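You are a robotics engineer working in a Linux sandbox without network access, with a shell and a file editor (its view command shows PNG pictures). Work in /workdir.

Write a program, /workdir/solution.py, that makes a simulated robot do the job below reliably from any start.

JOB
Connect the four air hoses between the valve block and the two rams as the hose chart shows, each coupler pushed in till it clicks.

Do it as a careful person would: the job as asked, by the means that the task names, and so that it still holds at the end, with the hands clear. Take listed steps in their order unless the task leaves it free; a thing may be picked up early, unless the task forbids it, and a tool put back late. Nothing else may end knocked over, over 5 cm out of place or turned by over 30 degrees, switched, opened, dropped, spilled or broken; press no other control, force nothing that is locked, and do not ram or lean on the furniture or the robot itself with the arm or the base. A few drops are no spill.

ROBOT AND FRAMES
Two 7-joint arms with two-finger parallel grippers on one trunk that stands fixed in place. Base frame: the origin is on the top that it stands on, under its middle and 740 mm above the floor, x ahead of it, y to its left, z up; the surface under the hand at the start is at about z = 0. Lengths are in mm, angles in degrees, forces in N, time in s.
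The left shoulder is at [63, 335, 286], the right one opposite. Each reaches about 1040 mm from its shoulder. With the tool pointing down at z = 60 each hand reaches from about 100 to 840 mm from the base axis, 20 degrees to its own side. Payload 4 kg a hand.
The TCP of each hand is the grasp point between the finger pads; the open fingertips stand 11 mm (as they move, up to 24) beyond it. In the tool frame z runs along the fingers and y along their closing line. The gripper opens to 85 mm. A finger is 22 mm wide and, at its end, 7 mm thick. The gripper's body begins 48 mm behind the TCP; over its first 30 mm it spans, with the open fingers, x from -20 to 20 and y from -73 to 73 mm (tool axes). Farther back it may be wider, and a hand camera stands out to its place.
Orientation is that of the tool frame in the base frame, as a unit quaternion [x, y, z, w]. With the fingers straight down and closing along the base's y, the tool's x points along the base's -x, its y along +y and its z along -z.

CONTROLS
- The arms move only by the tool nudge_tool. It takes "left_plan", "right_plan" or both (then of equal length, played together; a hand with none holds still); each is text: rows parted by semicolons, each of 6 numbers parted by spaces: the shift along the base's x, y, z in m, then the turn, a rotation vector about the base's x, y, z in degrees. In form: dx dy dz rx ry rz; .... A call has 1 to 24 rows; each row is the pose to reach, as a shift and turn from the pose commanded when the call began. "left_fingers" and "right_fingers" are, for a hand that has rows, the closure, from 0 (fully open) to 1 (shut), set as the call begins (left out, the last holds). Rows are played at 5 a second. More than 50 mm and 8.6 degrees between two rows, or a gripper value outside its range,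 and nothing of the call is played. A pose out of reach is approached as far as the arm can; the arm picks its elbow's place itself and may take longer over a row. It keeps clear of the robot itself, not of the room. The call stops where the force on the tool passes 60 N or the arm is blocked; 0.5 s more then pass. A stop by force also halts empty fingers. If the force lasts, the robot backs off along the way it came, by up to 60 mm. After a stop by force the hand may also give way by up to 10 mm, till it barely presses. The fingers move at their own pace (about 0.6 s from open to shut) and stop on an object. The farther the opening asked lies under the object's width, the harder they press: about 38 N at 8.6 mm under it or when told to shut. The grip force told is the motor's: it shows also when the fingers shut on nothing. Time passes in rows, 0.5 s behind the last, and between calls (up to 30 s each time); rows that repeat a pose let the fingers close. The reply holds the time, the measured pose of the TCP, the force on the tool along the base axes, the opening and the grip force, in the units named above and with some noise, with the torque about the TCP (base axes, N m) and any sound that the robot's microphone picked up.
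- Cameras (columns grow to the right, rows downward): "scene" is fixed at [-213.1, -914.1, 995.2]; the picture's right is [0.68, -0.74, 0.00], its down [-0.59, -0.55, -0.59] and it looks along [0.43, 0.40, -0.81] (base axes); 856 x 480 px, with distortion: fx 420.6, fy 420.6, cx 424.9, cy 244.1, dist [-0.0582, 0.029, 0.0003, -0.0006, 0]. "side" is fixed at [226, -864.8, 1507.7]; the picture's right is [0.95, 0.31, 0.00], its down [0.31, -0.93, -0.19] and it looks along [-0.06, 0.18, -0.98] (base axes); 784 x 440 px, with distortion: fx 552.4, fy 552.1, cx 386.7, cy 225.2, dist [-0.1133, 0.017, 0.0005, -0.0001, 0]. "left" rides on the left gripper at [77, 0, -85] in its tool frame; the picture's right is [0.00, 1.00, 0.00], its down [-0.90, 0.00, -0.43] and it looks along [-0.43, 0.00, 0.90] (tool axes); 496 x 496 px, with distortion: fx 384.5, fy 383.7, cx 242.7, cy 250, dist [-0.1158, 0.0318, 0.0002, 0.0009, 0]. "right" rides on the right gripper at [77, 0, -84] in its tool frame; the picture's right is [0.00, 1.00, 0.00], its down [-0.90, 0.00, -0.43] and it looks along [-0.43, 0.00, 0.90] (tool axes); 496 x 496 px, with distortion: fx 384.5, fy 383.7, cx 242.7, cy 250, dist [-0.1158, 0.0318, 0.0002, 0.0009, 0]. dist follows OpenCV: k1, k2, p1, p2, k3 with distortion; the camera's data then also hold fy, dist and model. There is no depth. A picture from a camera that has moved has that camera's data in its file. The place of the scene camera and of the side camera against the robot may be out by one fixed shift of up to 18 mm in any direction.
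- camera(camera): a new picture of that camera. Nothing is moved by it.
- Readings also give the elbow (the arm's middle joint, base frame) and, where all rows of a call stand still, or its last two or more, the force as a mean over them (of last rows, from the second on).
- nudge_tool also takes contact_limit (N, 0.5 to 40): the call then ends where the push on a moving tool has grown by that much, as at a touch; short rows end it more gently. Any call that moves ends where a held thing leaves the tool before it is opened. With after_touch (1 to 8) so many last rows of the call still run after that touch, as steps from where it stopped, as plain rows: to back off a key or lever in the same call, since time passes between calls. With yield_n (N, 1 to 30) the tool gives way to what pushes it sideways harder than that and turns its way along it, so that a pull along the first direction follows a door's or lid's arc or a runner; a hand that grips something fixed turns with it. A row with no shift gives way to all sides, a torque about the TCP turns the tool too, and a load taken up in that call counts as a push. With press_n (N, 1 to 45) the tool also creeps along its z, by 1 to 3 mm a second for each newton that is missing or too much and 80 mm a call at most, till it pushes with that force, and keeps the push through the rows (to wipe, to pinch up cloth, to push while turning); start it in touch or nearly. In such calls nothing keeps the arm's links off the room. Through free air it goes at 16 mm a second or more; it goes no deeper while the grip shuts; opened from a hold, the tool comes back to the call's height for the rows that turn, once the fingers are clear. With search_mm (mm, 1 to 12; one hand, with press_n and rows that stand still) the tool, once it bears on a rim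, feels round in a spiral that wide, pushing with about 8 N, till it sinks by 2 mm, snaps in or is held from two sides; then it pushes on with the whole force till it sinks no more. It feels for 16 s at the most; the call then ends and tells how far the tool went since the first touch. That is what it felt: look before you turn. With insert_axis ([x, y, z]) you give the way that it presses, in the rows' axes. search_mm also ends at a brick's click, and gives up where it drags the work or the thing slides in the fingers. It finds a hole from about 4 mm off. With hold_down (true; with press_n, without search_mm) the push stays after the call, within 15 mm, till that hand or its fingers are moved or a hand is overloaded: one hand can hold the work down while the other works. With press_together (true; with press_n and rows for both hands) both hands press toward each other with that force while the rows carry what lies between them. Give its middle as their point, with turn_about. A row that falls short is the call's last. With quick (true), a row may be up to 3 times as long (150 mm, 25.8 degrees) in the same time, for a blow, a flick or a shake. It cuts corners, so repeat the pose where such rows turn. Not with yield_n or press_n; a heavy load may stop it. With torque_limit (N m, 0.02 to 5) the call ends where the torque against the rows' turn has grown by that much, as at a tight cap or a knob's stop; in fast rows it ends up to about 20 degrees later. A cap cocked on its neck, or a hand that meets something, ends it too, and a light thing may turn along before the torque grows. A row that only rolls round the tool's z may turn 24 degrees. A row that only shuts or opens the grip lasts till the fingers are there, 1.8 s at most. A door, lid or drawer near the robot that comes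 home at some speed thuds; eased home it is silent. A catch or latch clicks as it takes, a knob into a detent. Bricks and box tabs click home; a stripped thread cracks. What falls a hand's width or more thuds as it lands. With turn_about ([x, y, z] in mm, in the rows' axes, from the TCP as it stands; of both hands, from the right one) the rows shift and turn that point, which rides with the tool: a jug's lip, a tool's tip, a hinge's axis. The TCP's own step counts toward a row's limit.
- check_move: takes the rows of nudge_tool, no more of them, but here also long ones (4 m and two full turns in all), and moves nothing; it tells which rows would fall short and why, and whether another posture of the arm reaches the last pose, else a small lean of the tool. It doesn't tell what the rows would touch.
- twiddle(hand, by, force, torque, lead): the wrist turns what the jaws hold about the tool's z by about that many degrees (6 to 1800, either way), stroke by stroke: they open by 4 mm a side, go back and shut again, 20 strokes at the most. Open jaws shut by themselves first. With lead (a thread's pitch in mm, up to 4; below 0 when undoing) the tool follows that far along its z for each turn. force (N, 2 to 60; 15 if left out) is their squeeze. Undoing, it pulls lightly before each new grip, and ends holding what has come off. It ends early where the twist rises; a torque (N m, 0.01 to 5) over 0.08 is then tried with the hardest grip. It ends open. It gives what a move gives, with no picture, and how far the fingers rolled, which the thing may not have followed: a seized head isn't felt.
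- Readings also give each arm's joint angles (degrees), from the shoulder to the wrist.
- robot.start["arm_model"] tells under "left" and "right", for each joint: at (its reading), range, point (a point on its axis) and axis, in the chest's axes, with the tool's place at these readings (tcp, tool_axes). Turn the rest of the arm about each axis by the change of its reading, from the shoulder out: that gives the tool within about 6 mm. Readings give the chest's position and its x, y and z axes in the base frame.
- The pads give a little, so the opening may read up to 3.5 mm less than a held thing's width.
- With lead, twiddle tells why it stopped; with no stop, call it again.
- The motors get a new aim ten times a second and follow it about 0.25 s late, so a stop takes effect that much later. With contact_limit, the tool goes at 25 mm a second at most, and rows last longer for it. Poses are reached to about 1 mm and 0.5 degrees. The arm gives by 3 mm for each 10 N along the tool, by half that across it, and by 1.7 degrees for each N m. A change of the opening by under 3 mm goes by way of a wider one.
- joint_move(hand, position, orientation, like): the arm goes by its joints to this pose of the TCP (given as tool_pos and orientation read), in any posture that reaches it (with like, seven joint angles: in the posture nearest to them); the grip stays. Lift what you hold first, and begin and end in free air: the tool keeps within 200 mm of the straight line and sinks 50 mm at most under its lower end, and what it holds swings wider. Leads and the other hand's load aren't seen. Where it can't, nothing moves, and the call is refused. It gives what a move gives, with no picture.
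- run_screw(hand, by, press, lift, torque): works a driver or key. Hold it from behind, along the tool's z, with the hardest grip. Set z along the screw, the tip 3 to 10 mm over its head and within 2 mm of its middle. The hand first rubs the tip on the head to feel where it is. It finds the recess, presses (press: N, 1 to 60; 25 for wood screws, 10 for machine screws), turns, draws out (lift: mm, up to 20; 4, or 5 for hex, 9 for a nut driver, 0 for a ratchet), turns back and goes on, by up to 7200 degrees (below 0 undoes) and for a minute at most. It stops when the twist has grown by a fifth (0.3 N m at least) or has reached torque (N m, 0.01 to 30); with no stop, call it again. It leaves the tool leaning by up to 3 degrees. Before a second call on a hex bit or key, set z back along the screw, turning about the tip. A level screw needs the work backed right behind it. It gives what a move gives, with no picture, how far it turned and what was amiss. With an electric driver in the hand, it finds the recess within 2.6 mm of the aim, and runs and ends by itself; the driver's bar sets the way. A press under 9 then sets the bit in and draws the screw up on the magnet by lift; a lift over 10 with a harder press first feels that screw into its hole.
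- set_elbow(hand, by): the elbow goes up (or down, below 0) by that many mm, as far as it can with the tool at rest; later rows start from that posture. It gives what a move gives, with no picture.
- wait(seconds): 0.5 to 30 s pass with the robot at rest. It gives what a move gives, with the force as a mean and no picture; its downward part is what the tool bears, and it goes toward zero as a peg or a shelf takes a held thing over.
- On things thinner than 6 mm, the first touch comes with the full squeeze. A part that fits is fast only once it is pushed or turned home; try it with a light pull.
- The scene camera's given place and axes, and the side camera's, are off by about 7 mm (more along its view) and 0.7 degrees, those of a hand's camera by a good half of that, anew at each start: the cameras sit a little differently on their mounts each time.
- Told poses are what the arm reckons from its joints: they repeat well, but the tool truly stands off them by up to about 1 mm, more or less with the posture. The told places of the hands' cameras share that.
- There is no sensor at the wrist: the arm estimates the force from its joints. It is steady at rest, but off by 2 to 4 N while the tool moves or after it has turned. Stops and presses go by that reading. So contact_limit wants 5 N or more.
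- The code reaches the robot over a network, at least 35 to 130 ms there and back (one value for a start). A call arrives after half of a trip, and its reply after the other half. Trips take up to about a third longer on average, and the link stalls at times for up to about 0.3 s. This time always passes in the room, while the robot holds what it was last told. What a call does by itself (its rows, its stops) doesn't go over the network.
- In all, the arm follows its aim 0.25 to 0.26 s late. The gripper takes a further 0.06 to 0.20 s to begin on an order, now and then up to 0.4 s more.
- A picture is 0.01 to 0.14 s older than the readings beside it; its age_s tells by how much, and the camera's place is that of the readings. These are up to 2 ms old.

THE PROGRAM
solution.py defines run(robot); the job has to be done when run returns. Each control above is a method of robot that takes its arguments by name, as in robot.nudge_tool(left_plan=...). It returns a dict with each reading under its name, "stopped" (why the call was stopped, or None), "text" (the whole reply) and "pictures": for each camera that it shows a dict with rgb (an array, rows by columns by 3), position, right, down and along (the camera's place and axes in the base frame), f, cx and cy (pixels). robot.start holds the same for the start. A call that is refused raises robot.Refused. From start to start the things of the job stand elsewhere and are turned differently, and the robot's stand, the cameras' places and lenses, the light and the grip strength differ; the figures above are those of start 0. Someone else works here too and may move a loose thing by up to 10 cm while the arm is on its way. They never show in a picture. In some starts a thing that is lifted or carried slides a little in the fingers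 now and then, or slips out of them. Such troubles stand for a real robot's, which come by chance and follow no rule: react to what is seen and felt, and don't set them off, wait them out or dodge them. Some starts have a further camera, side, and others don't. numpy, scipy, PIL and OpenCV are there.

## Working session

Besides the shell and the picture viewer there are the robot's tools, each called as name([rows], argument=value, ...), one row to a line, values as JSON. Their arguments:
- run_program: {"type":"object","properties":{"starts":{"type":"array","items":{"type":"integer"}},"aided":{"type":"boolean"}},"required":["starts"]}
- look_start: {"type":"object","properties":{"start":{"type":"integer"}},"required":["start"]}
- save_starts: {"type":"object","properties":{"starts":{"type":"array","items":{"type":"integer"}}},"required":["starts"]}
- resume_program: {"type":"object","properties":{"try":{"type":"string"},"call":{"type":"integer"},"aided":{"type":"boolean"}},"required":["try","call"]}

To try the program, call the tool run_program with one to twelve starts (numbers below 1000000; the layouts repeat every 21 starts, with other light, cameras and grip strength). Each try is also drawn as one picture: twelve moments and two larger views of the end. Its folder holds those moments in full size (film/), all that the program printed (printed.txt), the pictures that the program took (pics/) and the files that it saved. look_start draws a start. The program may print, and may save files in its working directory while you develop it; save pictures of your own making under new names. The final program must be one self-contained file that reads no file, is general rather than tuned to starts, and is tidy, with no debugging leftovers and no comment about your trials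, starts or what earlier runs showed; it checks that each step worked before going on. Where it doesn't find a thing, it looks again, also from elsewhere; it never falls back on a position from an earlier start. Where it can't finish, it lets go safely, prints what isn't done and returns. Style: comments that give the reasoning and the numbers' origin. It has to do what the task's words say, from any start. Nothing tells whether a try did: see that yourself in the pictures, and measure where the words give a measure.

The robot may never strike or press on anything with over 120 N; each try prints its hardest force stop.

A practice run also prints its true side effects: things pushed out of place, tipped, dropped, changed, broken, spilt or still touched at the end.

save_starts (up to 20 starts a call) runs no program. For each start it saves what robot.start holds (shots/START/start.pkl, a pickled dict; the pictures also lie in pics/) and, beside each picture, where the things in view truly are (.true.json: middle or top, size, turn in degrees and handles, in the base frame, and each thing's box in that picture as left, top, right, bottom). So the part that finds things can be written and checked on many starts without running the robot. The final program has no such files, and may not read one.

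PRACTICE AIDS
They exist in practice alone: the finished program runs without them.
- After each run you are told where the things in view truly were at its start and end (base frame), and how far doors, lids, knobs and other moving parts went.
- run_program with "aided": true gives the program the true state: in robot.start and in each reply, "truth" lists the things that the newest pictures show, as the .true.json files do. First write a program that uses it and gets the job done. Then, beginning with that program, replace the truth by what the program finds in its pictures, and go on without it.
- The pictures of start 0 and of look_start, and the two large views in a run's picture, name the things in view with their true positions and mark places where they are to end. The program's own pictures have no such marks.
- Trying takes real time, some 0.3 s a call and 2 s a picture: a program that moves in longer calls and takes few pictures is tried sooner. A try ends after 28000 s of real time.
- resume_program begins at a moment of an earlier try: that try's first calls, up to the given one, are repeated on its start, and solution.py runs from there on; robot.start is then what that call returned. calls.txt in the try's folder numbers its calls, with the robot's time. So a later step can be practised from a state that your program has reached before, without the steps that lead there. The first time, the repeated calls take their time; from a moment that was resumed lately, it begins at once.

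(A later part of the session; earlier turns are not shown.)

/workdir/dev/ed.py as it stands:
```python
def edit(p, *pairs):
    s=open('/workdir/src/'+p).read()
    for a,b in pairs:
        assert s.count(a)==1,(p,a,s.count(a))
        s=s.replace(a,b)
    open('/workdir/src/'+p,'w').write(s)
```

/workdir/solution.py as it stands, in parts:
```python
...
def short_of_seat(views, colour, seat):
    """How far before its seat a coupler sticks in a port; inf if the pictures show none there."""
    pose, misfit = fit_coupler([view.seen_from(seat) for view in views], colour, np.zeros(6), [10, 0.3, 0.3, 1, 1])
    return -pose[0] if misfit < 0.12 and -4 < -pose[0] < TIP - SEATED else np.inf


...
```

```bash
cd /workdir; ls; cat dev/final.sh; wc -l src/*.py; grep -n "3\.3" src/*.py
```

```text
__pycache__
dev
pics
runs
shots
solution.py
src
start0
tmp_a.png
view
#!/bin/sh
cat /workdir/src/*.py | grep -v '# dbg$' > /workdir/solution.py
python3 -m py_compile /workdir/solution.py && wc -l /workdir/solution.py
  108 src/00_head.py
  102 src/10_view.py
  101 src/20_find.py
   88 src/30_ports.py
  158 src/35_couplers.py
  289 src/40_kin.py
  120 src/50_arm.py
  274 src/60_plan.py
  491 src/70_job.py
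 1731 total
src/70_job.py:452:                if view.inside(view.project(seat[:3]), 25) and short_of_seat([view], colour, seat) < 3.3:
```

```bash
cd /workdir; cat src/70_job.py
```

```text
# ------------------------------------------------------------------ the job

SAFE_HEIGHT = 420.0  # the chart, the tallest thing on the table, ends at 365
ROUNDS = 32          # eight couplers, and three times as many more for shifts and setbacks
PATIENCE = 12        # after so many fruitless tries in a row, the last resort is due
# In the frame of the hand's pose: what the fingers sweep as they come down and shut, and what they would enclose.
BESIDE = grid_of(np.arange(-12, 13, 3), np.r_[-22:-11:2, 12:23:2], np.arange(-4, 45, 4))
FINGER_SPACE = np.vstack([BESIDE, grid_of(np.arange(-12, 28, 3), np.arange(-9, 10, 3), np.arange(12, 45, 4))])


def same_place(a, b):
    """Whether two sightings are of one coupler; two that point opposite ways may lie side by side."""
    return np.linalg.norm(a[:2] - b[:2]) < (14 if abs(wrap(a[3] - b[3])) > 120 else 25)


def obstruction(views, loose, grip):
    """How many points of the fingers' space hold another hose, on the left and on the right.

    That is so only where all pictures show one.  Up to 20 are the blur of a hose that passes by.
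    """
    points, seen = around(grip, FINGER_SPACE), []
    for view in views:
        others = np.max([view.maps[name] for name in (*COLOURS, "brass") if name != loose.colour], 0)
        others *= view.maps[loose.colour] < 0.2
        if not loose.lead:
            others *= ~silhouette(view, around(loose.pose, grid_of((-15, TIP + 2), (-9.5, 9.5), (-7, 7))))
        seen.append(view.sample(others, points))
    lefts = FINGER_SPACE[np.min(seen, 0) > 0.5, 1]
    return int((lefts >= 0).sum()), int((lefts < 0).sum())


class Job:
    def __init__(self, robot):
        self.robot = robot
        self.arms = [Arm(robot, hand) for hand in ("left", "right")]
        self.arm = self.module = self.pairs = self.planner = None
        self.plugged = set()
        self.tried = []  # what was gripped, or was to be, since a coupler last went into a port
        self.doubtful = {}  # port: colour of the couplers that sit in a port whose catch may not have taken
        self.last_resort = False  # nothing lies free, so the fingers feel their way in between the hoses

    # -------------------------------------------------------------- getting to know the place

    def take_arm(self, place):
        """Choose the arm that is nearer to a place, and fold the other one away on its own side."""
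        self.arm, idle = sorted(self.arms, key=lambda arm: np.linalg.norm(arm.body.shoulder - place))
        idle.body.rods = POST + self.arm.body.as_rods(self.arm.joints)
        spot = (idle.body.shoulder * [1, 1, 0] + 290 * heading(20 * np.sign(idle.body.shoulder[1]))
                + (SAFE_HEIGHT + 30) * UP)
        if np.linalg.norm(idle.pose[:3] - spot) > 20 and not idle.visit(
                [np.r_[spot, yaw, 0, 0] for yaw in range(0, 360, 45)]):
            raise Setback("the idle arm could not be parked")
        self.arm.body.rods = POST + idle.body.as_rods(idle.joints)

    def look_at(self, module, target, distances, tilts, turns=(0, 25, -25), calibrated=True):
        """A hand picture of a point in the module's frame, the first choices preferred; None if out of reach."""
        choices = [view_pose(module.world(target), distance, module.yaw + turn, tilt, roll)
                   for roll in (0, 18, -18) for turn in turns for distance in distances for tilt in tilts]
        return self.arm.look(calibrated) if self.arm.visit(choices) else None

    def confirm_module(self, guess):
        """Look down on a guess.  It is the module if it looks so and the chart behind it can be read."""
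        self.take_arm(guess.origin)
        module = None
        for target in ([80, 0, 140], [140, 0, 200], [140, -110, 200], [140, 110, 200]):
            view = self.look_at(module or guess, target, (540, 480), (24, 14))
            if view is None:
                continue
            if module is None:
                score, module = find_module(view, open_fingers(view), guess.origin, 200)
                print("module", score, module and (module.origin, module.yaw))  # dbg
                if score < 0.6:
                    return False
            self.pairs = read_chart(view, module)
            if self.pairs is not None:
                self.module = self.arm.body.module = module
                return True
        return False

    def find_the_module(self):
        for arm in self.arms:
            arm.line(np.r_[arm.pose[:2], max(arm.pose[2], SAFE_HEIGHT), arm.pose[3:]], opening=85)
        fixed = [name for name in ("scene", "side") if name in self.robot.start["pictures"]]
        pictures = self.robot.start["pictures"]
        for _ in range(3):
            guesses = [guess for name in fixed for guess in module_guesses(View(pictures[name]))]
            for _, guess in sorted(guesses, key=lambda guess: -guess[0])[:4]:
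                with contextlib.suppress(Setback):
                    if self.confirm_module(guess):
                        return
            # The arms stand elsewhere now, and hide other things.
            pictures = {name: self.robot.camera(camera=name)["pictures"][name] for name in fixed}
        raise Setback("the module and its chart were not found")

    def measure_ports(self):
        """Sight the ports from several sides; that gives the module's place and the camera's error."""
        views = []
        for distances in ((230, 280), (300, 340), (200, 250)):
            for left, turn, tilt in ((-190, 30, 35), (-60, -35, 30), (0, 0, 40), (60, 35, 45), (190, -30, 35)):
                view = self.look_at(self.module, [0, left, PORT_Z], distances, (tilt, tilt - 10),
                                    (turn, turn + 15, turn - 15), calibrated=False)
                views += [view] if view else []
            module, error = self.module, np.zeros(6)
            for reach in (18, 5):
                sightings = [(index, port, see_port(view.corrected(error), module, port, reach))
                             for index, view in enumerate(views) for port in range(8)]
                sightings = [sighting for sighting in sightings if sighting[2] is not None]
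                module, error, misses = fit_module(views, sightings, module)
            print(module.origin, module.yaw, error, [(i, k, round(float(m), 1)) for (i, k, _), m in zip(sightings, misses)])  # dbg
            good = [port for (_, port, _), miss in zip(sightings, misses) if miss < 1.5]
            if len(good) >= 12 and len(set(good)) >= 7:
                self.module = self.arm.body.module = module
                self.arm.camera_error = error
                self.planner = Planner(self.arm.body, module, self.pairs, self.plugged)
                return
        raise Setback("the ports could not be measured")

    # -------------------------------------------------------------- the hoses on the table

    def keep_hoses(self, view):
        """Blank the module and the chart out of a picture's colour maps."""
        pixels = np.indices(view.rgb.shape[:2]).transpose(1, 2, 0)[..., ::-1]
        x, y, _ = np.moveaxis(self.module.local(view.at_height(pixels, 0)), -1, 0)
        other = ndimage.binary_dilation(module_silhouette(view, self.module)) | (x > 90) | (np.abs(y) > 680)
        view.maps = {name: image * ~other for name, image in view.maps.items()}
        return view

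    def sights_in(self, view, colour):
        """(doubt, Loose) of a colour's couplers in a picture, without those that are plugged in."""
        for score, pose in spot_couplers(view, colour):
            # The more nearly a coupler is seen from above, the less its unknown height matters.
            doubt = np.linalg.norm(pose[:2] - view.place[:2]) / 3000 - score
            for port in self.pairs[colour]:
                seat = self.planner.seat(port)
                raised = view.at_height(view.project(pose[:3]), PORT_Z)
                # One that lies on the table under the port seldom points into it as well.
                if np.linalg.norm(raised - seat[:3]) < 18 and abs(wrap(pose[3] - seat[3])) < 35:
                    if port not in self.plugged:
                        yield doubt, Loose(colour, seat)
                    break
            else:
                yield doubt, Loose(colour, pose)

    def surveys(self):
        """The loose couplers and each hose's points on the table, from ever more pictures."""
        sights, hoses = [], {colour: np.zeros((0, 3)) for colour in COLOURS}
        # The later rows look behind the arm's column, over the table's edge and close to the module.
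        for x, lefts in ((-190, (330, 0, -330)), (-280, (480, -100, -440)), (-70, (420, 140, -140, -420))):
            for left in sorted(lefts, reverse=self.module.local(self.arm.pose[:3])[1] > 0):
                view = self.look_at(self.module, [x, left, 0], (520, 450), (0, 12), (0, 35, -35, 70, -70))
                if view is not None:
                    self.keep_hoses(view)
                    for colour in COLOURS:
                        sights += self.sights_in(view, colour)
                        pixels = np.argwhere(view.maps[colour] > 0.6)[:, ::-1]
                        hoses[colour] = np.vstack([hoses[colour], view.at_height(pixels, HOSE_RADIUS)])
            couplers = []
            for _, loose in sorted(sights, key=lambda sight: sight[0]):
                others = [other.pose for other in couplers if other.colour == loose.colour]
                if (len(others) < len(self.planner.free_ports(loose.colour))
                        and not any(same_place(loose.pose, other) for other in others)):
                    couplers.append(loose)
            yield couplers, hoses

    def times_tried(self, loose):
        return sum(other.colour == loose.colour and bool(other.lead) == bool(loose.lead)
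                   and same_place(other.pose, loose.pose) for other in self.tried)

    def choose(self, couplers, hoses):
        """What to grip next and its plan; None if there is nothing."""
        planner, candidates = self.planner, list(couplers)
        awkward = [3 * min([cost for cost, _ in planner.grips(loose.pose)] + [8]) for loose in couplers]

        def trouble(done):
            """How hard the other hoses are to take by their better end, once this one is connected too."""
            return sum(min((cost + planner.trapped(loose, done) for cost, loose in zip(awkward, couplers)
                            if loose.colour == colour), default=0) for colour in COLOURS if colour != done)

        for colour in COLOURS:
            ports = planner.free_ports(colour)
            if ports and len(hoses[colour]):
                anchor = hoses[colour].mean(0) if len(ports) == 2 else planner.seat(planner.partner(colour, ports[0]))
                candidates += [Loose(colour, pose, lead) for pose, lead in spot_handles(hoses[colour], anchor)
                               if abs(self.module.local(pose[:3])[1]) < 540]  # farther out lie other things
        gap, ranked = gap_to(hoses), []
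        for loose in candidates:
            tried = self.times_tried(loose)
            crowded = np.mean(gap(around(loose.pose, BESIDE * [1, 1.15, 0])) < 1.5) * (loose.pose[2] < PORT_Z)
            cost = (25 * tried + 30 * ramp(crowded, 0.02, 0.12) + planner.trapped(loose)
                    + (20 + loose.lead / 25 if loose.lead else 0))
            # A coupler in the mouth of its port is pushed home first, and a begun hose is finished next.
            # Then comes a hose near the ports whose bow hinders the others least.
            if planner.entered(loose) is not None:
                cost -= 50
            elif len(planner.free_ports(loose.colour)) == 2:
                cost += 45 - np.median(self.module.local(hoses[loose.colour])[:, 0]) / 40 + trouble(loose.colour) / 2
            if tried < 2:
                ranked.append((cost, loose))
        best, limit = None, np.inf
        for cost, loose in sorted(ranked, key=lambda entry: entry[0]):
            if cost < limit:
                plan = planner.plan(loose, hoses, self.arm.joints, limit=limit - cost)
                print("  ", loose.colour, round(loose.lead), self.module.local(loose.pose[:3]), round(wrap(loose.pose[3] - self.module.yaw)), f"cost {cost:.1f}", plan and (round(float(plan.cost), 1), plan.port, int(plan.roll), plan.held[4:]))  # dbg
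                if plan is not None:
                    best, limit = (loose, plan), cost + plan.cost
        return best

    def next_step(self):
        """(loose, plan, hoses) of the next thing to do, or None.  It looks on while a better one may be hidden."""
        self.arm.line(self.arm.aim, opening=85)  # open fingers hide the least
        for port, colour in list(self.doubtful.items()):  # before a pull on its hose can draw it out
            loose = Loose(colour, self.planner.seat(port))
            plan = self.times_tried(loose) < 2 and self.planner.plan(loose, {}, self.arm.joints)
            if plan:
                return loose, plan, {}
            del self.doubtful[port]
            self.plugged.add(port)  # for now; the last look at the ports will tell
        step = None
        for couplers, hoses in self.surveys():
            choice = self.choose(couplers, hoses)
            step = choice and (*choice, hoses)
            begun = {colour for colour in COLOURS if len(self.planner.free_ports(colour)) == 1}
            if step and (len(couplers) + len(self.plugged) == 8
                         or choice[1].port is not None and begun <= {loose.colour for loose in couplers}):
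                break
        return step

    # -------------------------------------------------------------- one coupler

    def measure(self, views, loose):
        """The pose of what is to be gripped, from two close pictures."""
        port = self.planner.entered(loose)
        if port is not None:
            seat = self.planner.seat(port)
            short = short_of_seat(views, loose.colour, seat)
            if short < np.inf:
                return seat - np.r_[short * self.module.axes[:, 0], 0, 0, 0]
            self.doubtful.pop(port, None)
        views = [self.keep_hoses(view) for view in views]
        pose = (measure_handle(views[1], loose.colour, loose.pose) if loose.lead
                else measure_coupler(views, loose.colour, loose.pose))
        if pose is None:
            raise Setback("it is not where it was seen")
        return pose

    def crowded_side(self, views, loose, grip):
        """The side (1 is left, 0 neither) on which a finger has to make room for itself."""
        left, right = obstruction(views, loose, grip)
        if left + right <= 20 or self.planner.entered(loose) is not None:
            return 0
        # A hose that lies across cannot be pushed aside, a bow should not be, and two thin hoses have no crevice.
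        if not self.last_resort and (min(left, right) > 20 or self.planner.under_bows(grip[:3]) > 0.9 or loose.lead):
            self.tried.append(loose)  # a second look would show the same
            raise Setback("another hose lies in the fingers' way")
        return 0 if loose.lead else np.sign(left - right)

    def line_up(self, loose, plan, hoses):
        """Measure what is to be gripped from above and from the hover pose, and plan again from there.

        Gives that plan and the side on which another hose lies close.
        """
        arm = self.arm
        for _ in range(3):
            hover, posture = plan.run.poses[0], plan.run.postures[0]
            choices = [view_pose(loose.pose[:3], distance, hover[3] + turn, tilt, roll) for distance in (240, 300)
                       for tilt, roll in ((0, 0), (6, 0), (15, 18), (15, -18), (42, 0)) for turn in (0, 30, -30)]
            if not arm.visit(choices, like=posture):
                raise Setback("it cannot be looked at")
            views = [arm.look()]
            if not arm.travel(posture, hover):
                break
            views.append(arm.look())
            pose = self.measure(views, loose)
            print("measured", pose, "guess", loose.pose)  # dbg
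            near = np.linalg.norm(pose[:2] - loose.pose[:2]) < 25
            loose = loose._replace(pose=pose)
            here = self.planner.plan(loose, hoses, arm.joints, arm.pose, plan.cost + 10) if near else None
            if here is not None:
                grip = here.run.poses[here.run.marks[2]]
                print("taken", obstruction(views, loose, grip), here.port, here.roll, here.held, "way yaws", np.round(wrap(here.run.poses[here.run.marks][:, 3] - self.module.yaw)), "top", here.run.poses[:, 2].max())  # dbg
                return here, self.crowded_side(views, loose, grip)
            plan = self.planner.plan(loose, hoses, arm.joints)
            if plan is None:
                break
        raise Setback("it cannot be reached")

    def check_hold(self, loose):
        width = 2 * (HOSE_RADIUS if loose.lead else RADIUS)
        if not width - 3.5 < self.arm.width < width + 1.5:  # the pads give a little
            raise Setback("it is not in the fingers")

    def make_room(self, grip, side):
        """Work a finger in between a coupler and its neighbour on one side, and push that away."""
        arm = self.arm
        # With this opening and offset the fingertip, 7 mm thick, is centred over the coupler's edge.
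        wedge = np.r_[around(grip, [[0, -5.5 * side, 0]])[0], grip[3:]]
        arm.line(backed_off(wedge, HOVER), opening=2 * RADIUS + 5, rest=2)
        arm.line(backed_off(wedge, 30))
        if not arm.line(wedge, contact_limit=10):
            # Only a finger that has sunk into the crevice takes the neighbour along; from its top it slides off.
            arm.line(backed_off(arm.aim, -5), speed=20, rest=2)
            arm.line(arm.aim, opening=50, rest=5, press_n=10)
            arm.line(backed_off(arm.aim, 6), rest=1)
            arm.aim = arm.pose  # free of the press, the hand is where it is commanded to be

    def pick_up(self, loose, plan, side):
        arm = self.arm
        hover, grip, lift = plan.run.poses[plan.run.marks[1:4]]
        if side:
            self.make_room(grip, side)
        else:
            arm.line(hover, opening=OPENING, rest=2)
            arm.line(backed_off(grip, 20))
        arm.line(grip, contact_limit=10)
        # What seemed to droop over the table's edge may lie on it after all; then the table stops the fingers.
        if np.linalg.norm(arm.pose[:3] - grip[:3]) > 3.5 + np.clip(RADIUS - grip[2], 0, 6):
            raise Setback("the fingers did not get down beside it")
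        arm.set_fingers(0)
        self.check_hold(loose)
        if not arm.line(lift, speed=100):
            raise Setback("it could not be lifted")
        self.check_hold(loose)

    def carry(self, loose, plan):
        arm, (_, poses, postures, marks) = self.arm, plan.run
        start, end = marks[3], marks[-4] + 1
        try:
            # A hose that may catch on a bow is drawn out by feel: lifting a bow by about 35 N unplugs it.
            if self.planner.trapped(loose) > 15:
                start = marks[4]
                if not arm.line(poses[start], contact_limit=18):
                    raise Setback("it has caught on another hose")
            arm.follow(poses[start:end], postures[start:end])
        except Setback:  # the way back slackens the hose
            self.check_hold(loose)
            here = marks[3] + np.linalg.norm(poses[marks[3]:end, :3] - arm.pose[:3], axis=1).argmin()
            arm.follow(poses[here:marks[3] - 1:-1], postures[here:marks[3] - 1:-1])
            arm.line(poses[marks[2]], contact_limit=10)
            raise
        self.check_hold(loose)

    def put_down(self, plan):
        self.arm.line(plan.run.poses[plan.run.marks[-2]], contact_limit=10)
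        self.arm.set_fingers(OPENING)
        self.arm.line(backed_off(self.arm.aim, HOVER), speed=100)

    def see_hold(self, colour, held):
        """The hold to aim by: the coupler may have slid or tipped in the fingers on the way."""
        view = self.arm.look().seen_from(self.arm.pose)
        # The pads fix its side and its yaw.  One picture tells depth poorly, so that is half trusted.
        pose, misfit = fit_coupler([view], colour, held, [3, 0.05, 0.5, 0.3, 10])
        print("held", held, "->", pose, misfit)  # dbg
        if misfit > 0.15 or (np.abs(pose - held)[[0, 2, 4]] > [6, 3, 12]).any():
            raise Setback("it has slid in the fingers")
        # The hand has room to make up for half of a tilt; once the tip is in, the port does the rest.
        eased = np.r_[pose[:4], (pose[4] + held[4]) / 2, 0]
        return eased + np.r_[TIP * (axes_of(pose) - axes_of(eased))[:, 0], 0, 0, 0]

    def push_home(self, loose, plan, held):
        """Push the coupler into its port till it clicks, and try it with a light pull."""
        arm, (inward, left, _) = self.arm, self.module.axes.T
        seat, mouth = self.planner.at_port(plan.port, held, plan.roll), port_places(self.module)[plan.port]

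        def before_seat(short, turn=np.zeros(3)):
            rocked = Rotation.from_rotvec(turn, degrees=True).as_matrix()
            return pose_from(mouth + rocked @ (seat[:3] - mouth) - short * inward, rocked @ axes_of(seat))

        outside = (seat - arm.aim)[:3] @ inward > 22
        if outside:
            arm.line(before_seat(22), speed=80)
        arm.heard.discard("snap")
        # The catch takes at about 12 N, and the arm gives 1 mm for each 2 N.
        arm.line(before_seat(-10), contact_limit=25)
        if "snap" not in arm.heard and (seat - arm.pose)[:3] @ inward > 7:  # the nipple bears on the rim
            arm.line(before_seat(18), speed=60)
            self.check_hold(loose)
            arm.line(arm.aim, rest=1, press_n=20, search_mm=6, insert_axis=inward.tolist())
            depth = (arm.pose - seat)[:3] @ inward
            aside = (arm.pose - seat)[:3] - depth * inward
            self.check_hold(loose)
            if not arm.stopped or depth < -7 or np.linalg.norm(aside) > 6:  # the search stops when it has sunk in
                raise Setback("it did not find its port")
            seat[:3] += aside
        # A coupler that stands askew sticks short of the catch; a firmer push with some rocking frees it.
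        for turn in (0 * UP, 3 * UP, -3 * UP, 4 * left, -4 * left):
            if "snap" not in arm.heard:
                arm.line(before_seat(-16, turn), speed=40, rest=1)
        short = (seat - arm.pose)[:3] @ inward
        if short > 9:
            raise Setback("it did not go into its port")
        # This makes a pull of about 7 N; the catch lets go at 12 N, as it takes.
        arm.line(before_seat(short + 5.5), speed=40, rest=2)
        self.check_hold(loose)
        held_back = (arm.pose - arm.aim)[:3] @ inward
        print("pull", short, held_back, arm.heard)  # dbg
        arm.line(before_seat(short - 7), speed=60, rest=1)  # take up the catch's play again
        arm.line(before_seat(short + 0.5), opening=OPENING, rest=3)
        arm.line(backed_off(arm.aim, 70), speed=100)
        # One that only sticks withstands the pull too, so the click is wanted as well.  Let go, the
        # port lines it up for a second push; then either sign will do, as it may have clicked before.
        signs = ["snap" in arm.heard, held_back > 1.5]
        if not (all(signs) if outside else any(signs)):
            self.doubtful[plan.port] = loose.colour
            raise Setback("it did not click in")
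        self.doubtful.pop(plan.port, None)
        self.plugged.add(plan.port)

    def let_go(self):
        """Leave whatever state a setback found the hand in, with nothing held and the hand clear."""
        arm, module = self.arm, self.module
        if arm.shut and arm.width > 3 and arm.aim[2] > 20:
            x, y, z = module.local(arm.aim[:3])
            # Set down nearer to the module, a coupler could not be gripped again.
            arm.line(np.r_[module.world([min(x, -125), y, z]), arm.aim[3:]], contact_limit=12)
            arm.line(np.r_[arm.aim[:2], 20, arm.aim[3:]], contact_limit=10)
        if arm.shut:
            arm.set_fingers(max(OPENING, arm.width + 8))  # they may hold two things
        if arm.aim[2] < HOVER:
            arm.line(backed_off(arm.aim, 70), speed=100)

    def handle(self, loose, plan, hoses):
        """Grip a coupler and plug it in, or only shift it."""
        try:
            plan, side = self.line_up(loose, plan, hoses)
            self.pick_up(loose, plan, side)
            self.carry(loose, plan)
            if plan.port is not None:
                self.push_home(loose, plan, self.see_hold(loose.colour, plan.held))
                print(f"{loose.colour} hose: connected to {PORT_NAMES[plan.port]}")
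                self.tried, self.last_resort = [], False
                return
            self.put_down(plan)
            print(f"{loose.colour} hose: shifted for a better grip")
        except Setback as setback:
            print(f"{loose.colour} hose: {setback}")
            self.let_go()
        self.tried.append(loose)

    # -------------------------------------------------------------- the whole

    def check_ports(self):
        """Look at the plugged ports, and forget those whose coupler is not seen seated."""
        self.arm.line(self.arm.aim, opening=85)
        self.arm.heard.discard("pop")
        unseen = {port: colour for colour in COLOURS for port in self.pairs[colour] if port in self.plugged}
        for left, tilt in ((130, 0), (-130, 0), (-150, 15), (0, 15), (150, 15), (220, 0)):
            view = self.look_at(self.module, [-SEATED, left, PORT_Z], (330, 390), (tilt, tilt + 8)) if unseen else None
            for port, colour in list(unseen.items()) if view else []:
                seat = self.planner.seat(port)
                print("  seat", port, view.inside(view.project(seat[:3]), 25) and round(short_of_seat([view], colour, seat), 1))  # dbg
                # The catch has 3 mm of play; a coupler that it does not hold stands 4 mm out or more.
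                if view.inside(view.project(seat[:3]), 25) and short_of_seat([view], colour, seat) < 3.3:
                    del unseen[port]
        self.plugged -= set(unseen)
        self.doubtful.update(unseen)

    def connect_all(self):
        for _ in range(ROUNDS):
            try:
                if "pop" in self.arm.heard:  # the sound of a coupler that is pulled out
                    self.check_ports()
                step = self.next_step() if len(self.plugged) < 8 and len(self.tried) < PATIENCE else None
                if step:
                    self.handle(*step)
                    continue
                before = set(self.plugged)
                self.check_ports()
                if len(self.plugged) == 8 or self.last_resort and self.plugged == before:
                    return
                self.tried, self.last_resort = [], self.plugged == before
            except Setback as setback:
                print(setback)

    def stand_clear(self):
        with contextlib.suppress(Setback):
            self.arm.visit([np.r_[self.module.world([x, y, 350]), self.module.yaw + turn, 0, 0]
                            for x in (-120, -200) for y in (-150, 0, 150) for turn in (0, 60, -60)])


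def run(robot):
    job = Job(robot)
    try:
        job.find_the_module()
        job.measure_ports()
    except Setback as setback:
        print(f"Not done, no hose is connected: {setback}.")
        return
    job.connect_all()
    job.stand_clear()
    missing = [f"{colour} hose to {PORT_NAMES[port]}" for colour in COLOURS for port in job.planner.free_ports(colour)]
    print(f"Not done: {', '.join(missing)}." if missing else "All four hoses are connected.")
```

```bash
cd /workdir; python3 - <<'E'
import sys
sys.path.insert(0,'dev')
from ed import edit
edit('70_job.py',
("                # The catch has 3 mm of play; a coupler that it does not hold stands 4 mm out or more.\n",
 "                # The catch has 3 mm of play, and the picture is good to about 2 mm; in doubt it is pushed again.\n"),
("short_of_seat([view], colour, seat) < 3.3:", "short_of_seat([view], colour, seat) < 2.5:"))
E
sh dev/build.sh; sh dev/final.sh; awk 'length>120' solution.py | wc -l; grep -c dbg solution.py; python3 -m pyflakes solution.py 2>&1 | head; cp solution.py /tmp/solution_028.py; rm -rf /tmp/src_028; cp -r src /tmp/src_028
```

```text
1723 /workdir/solution.py
0
0
python3.13: No module named pyflakes
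```

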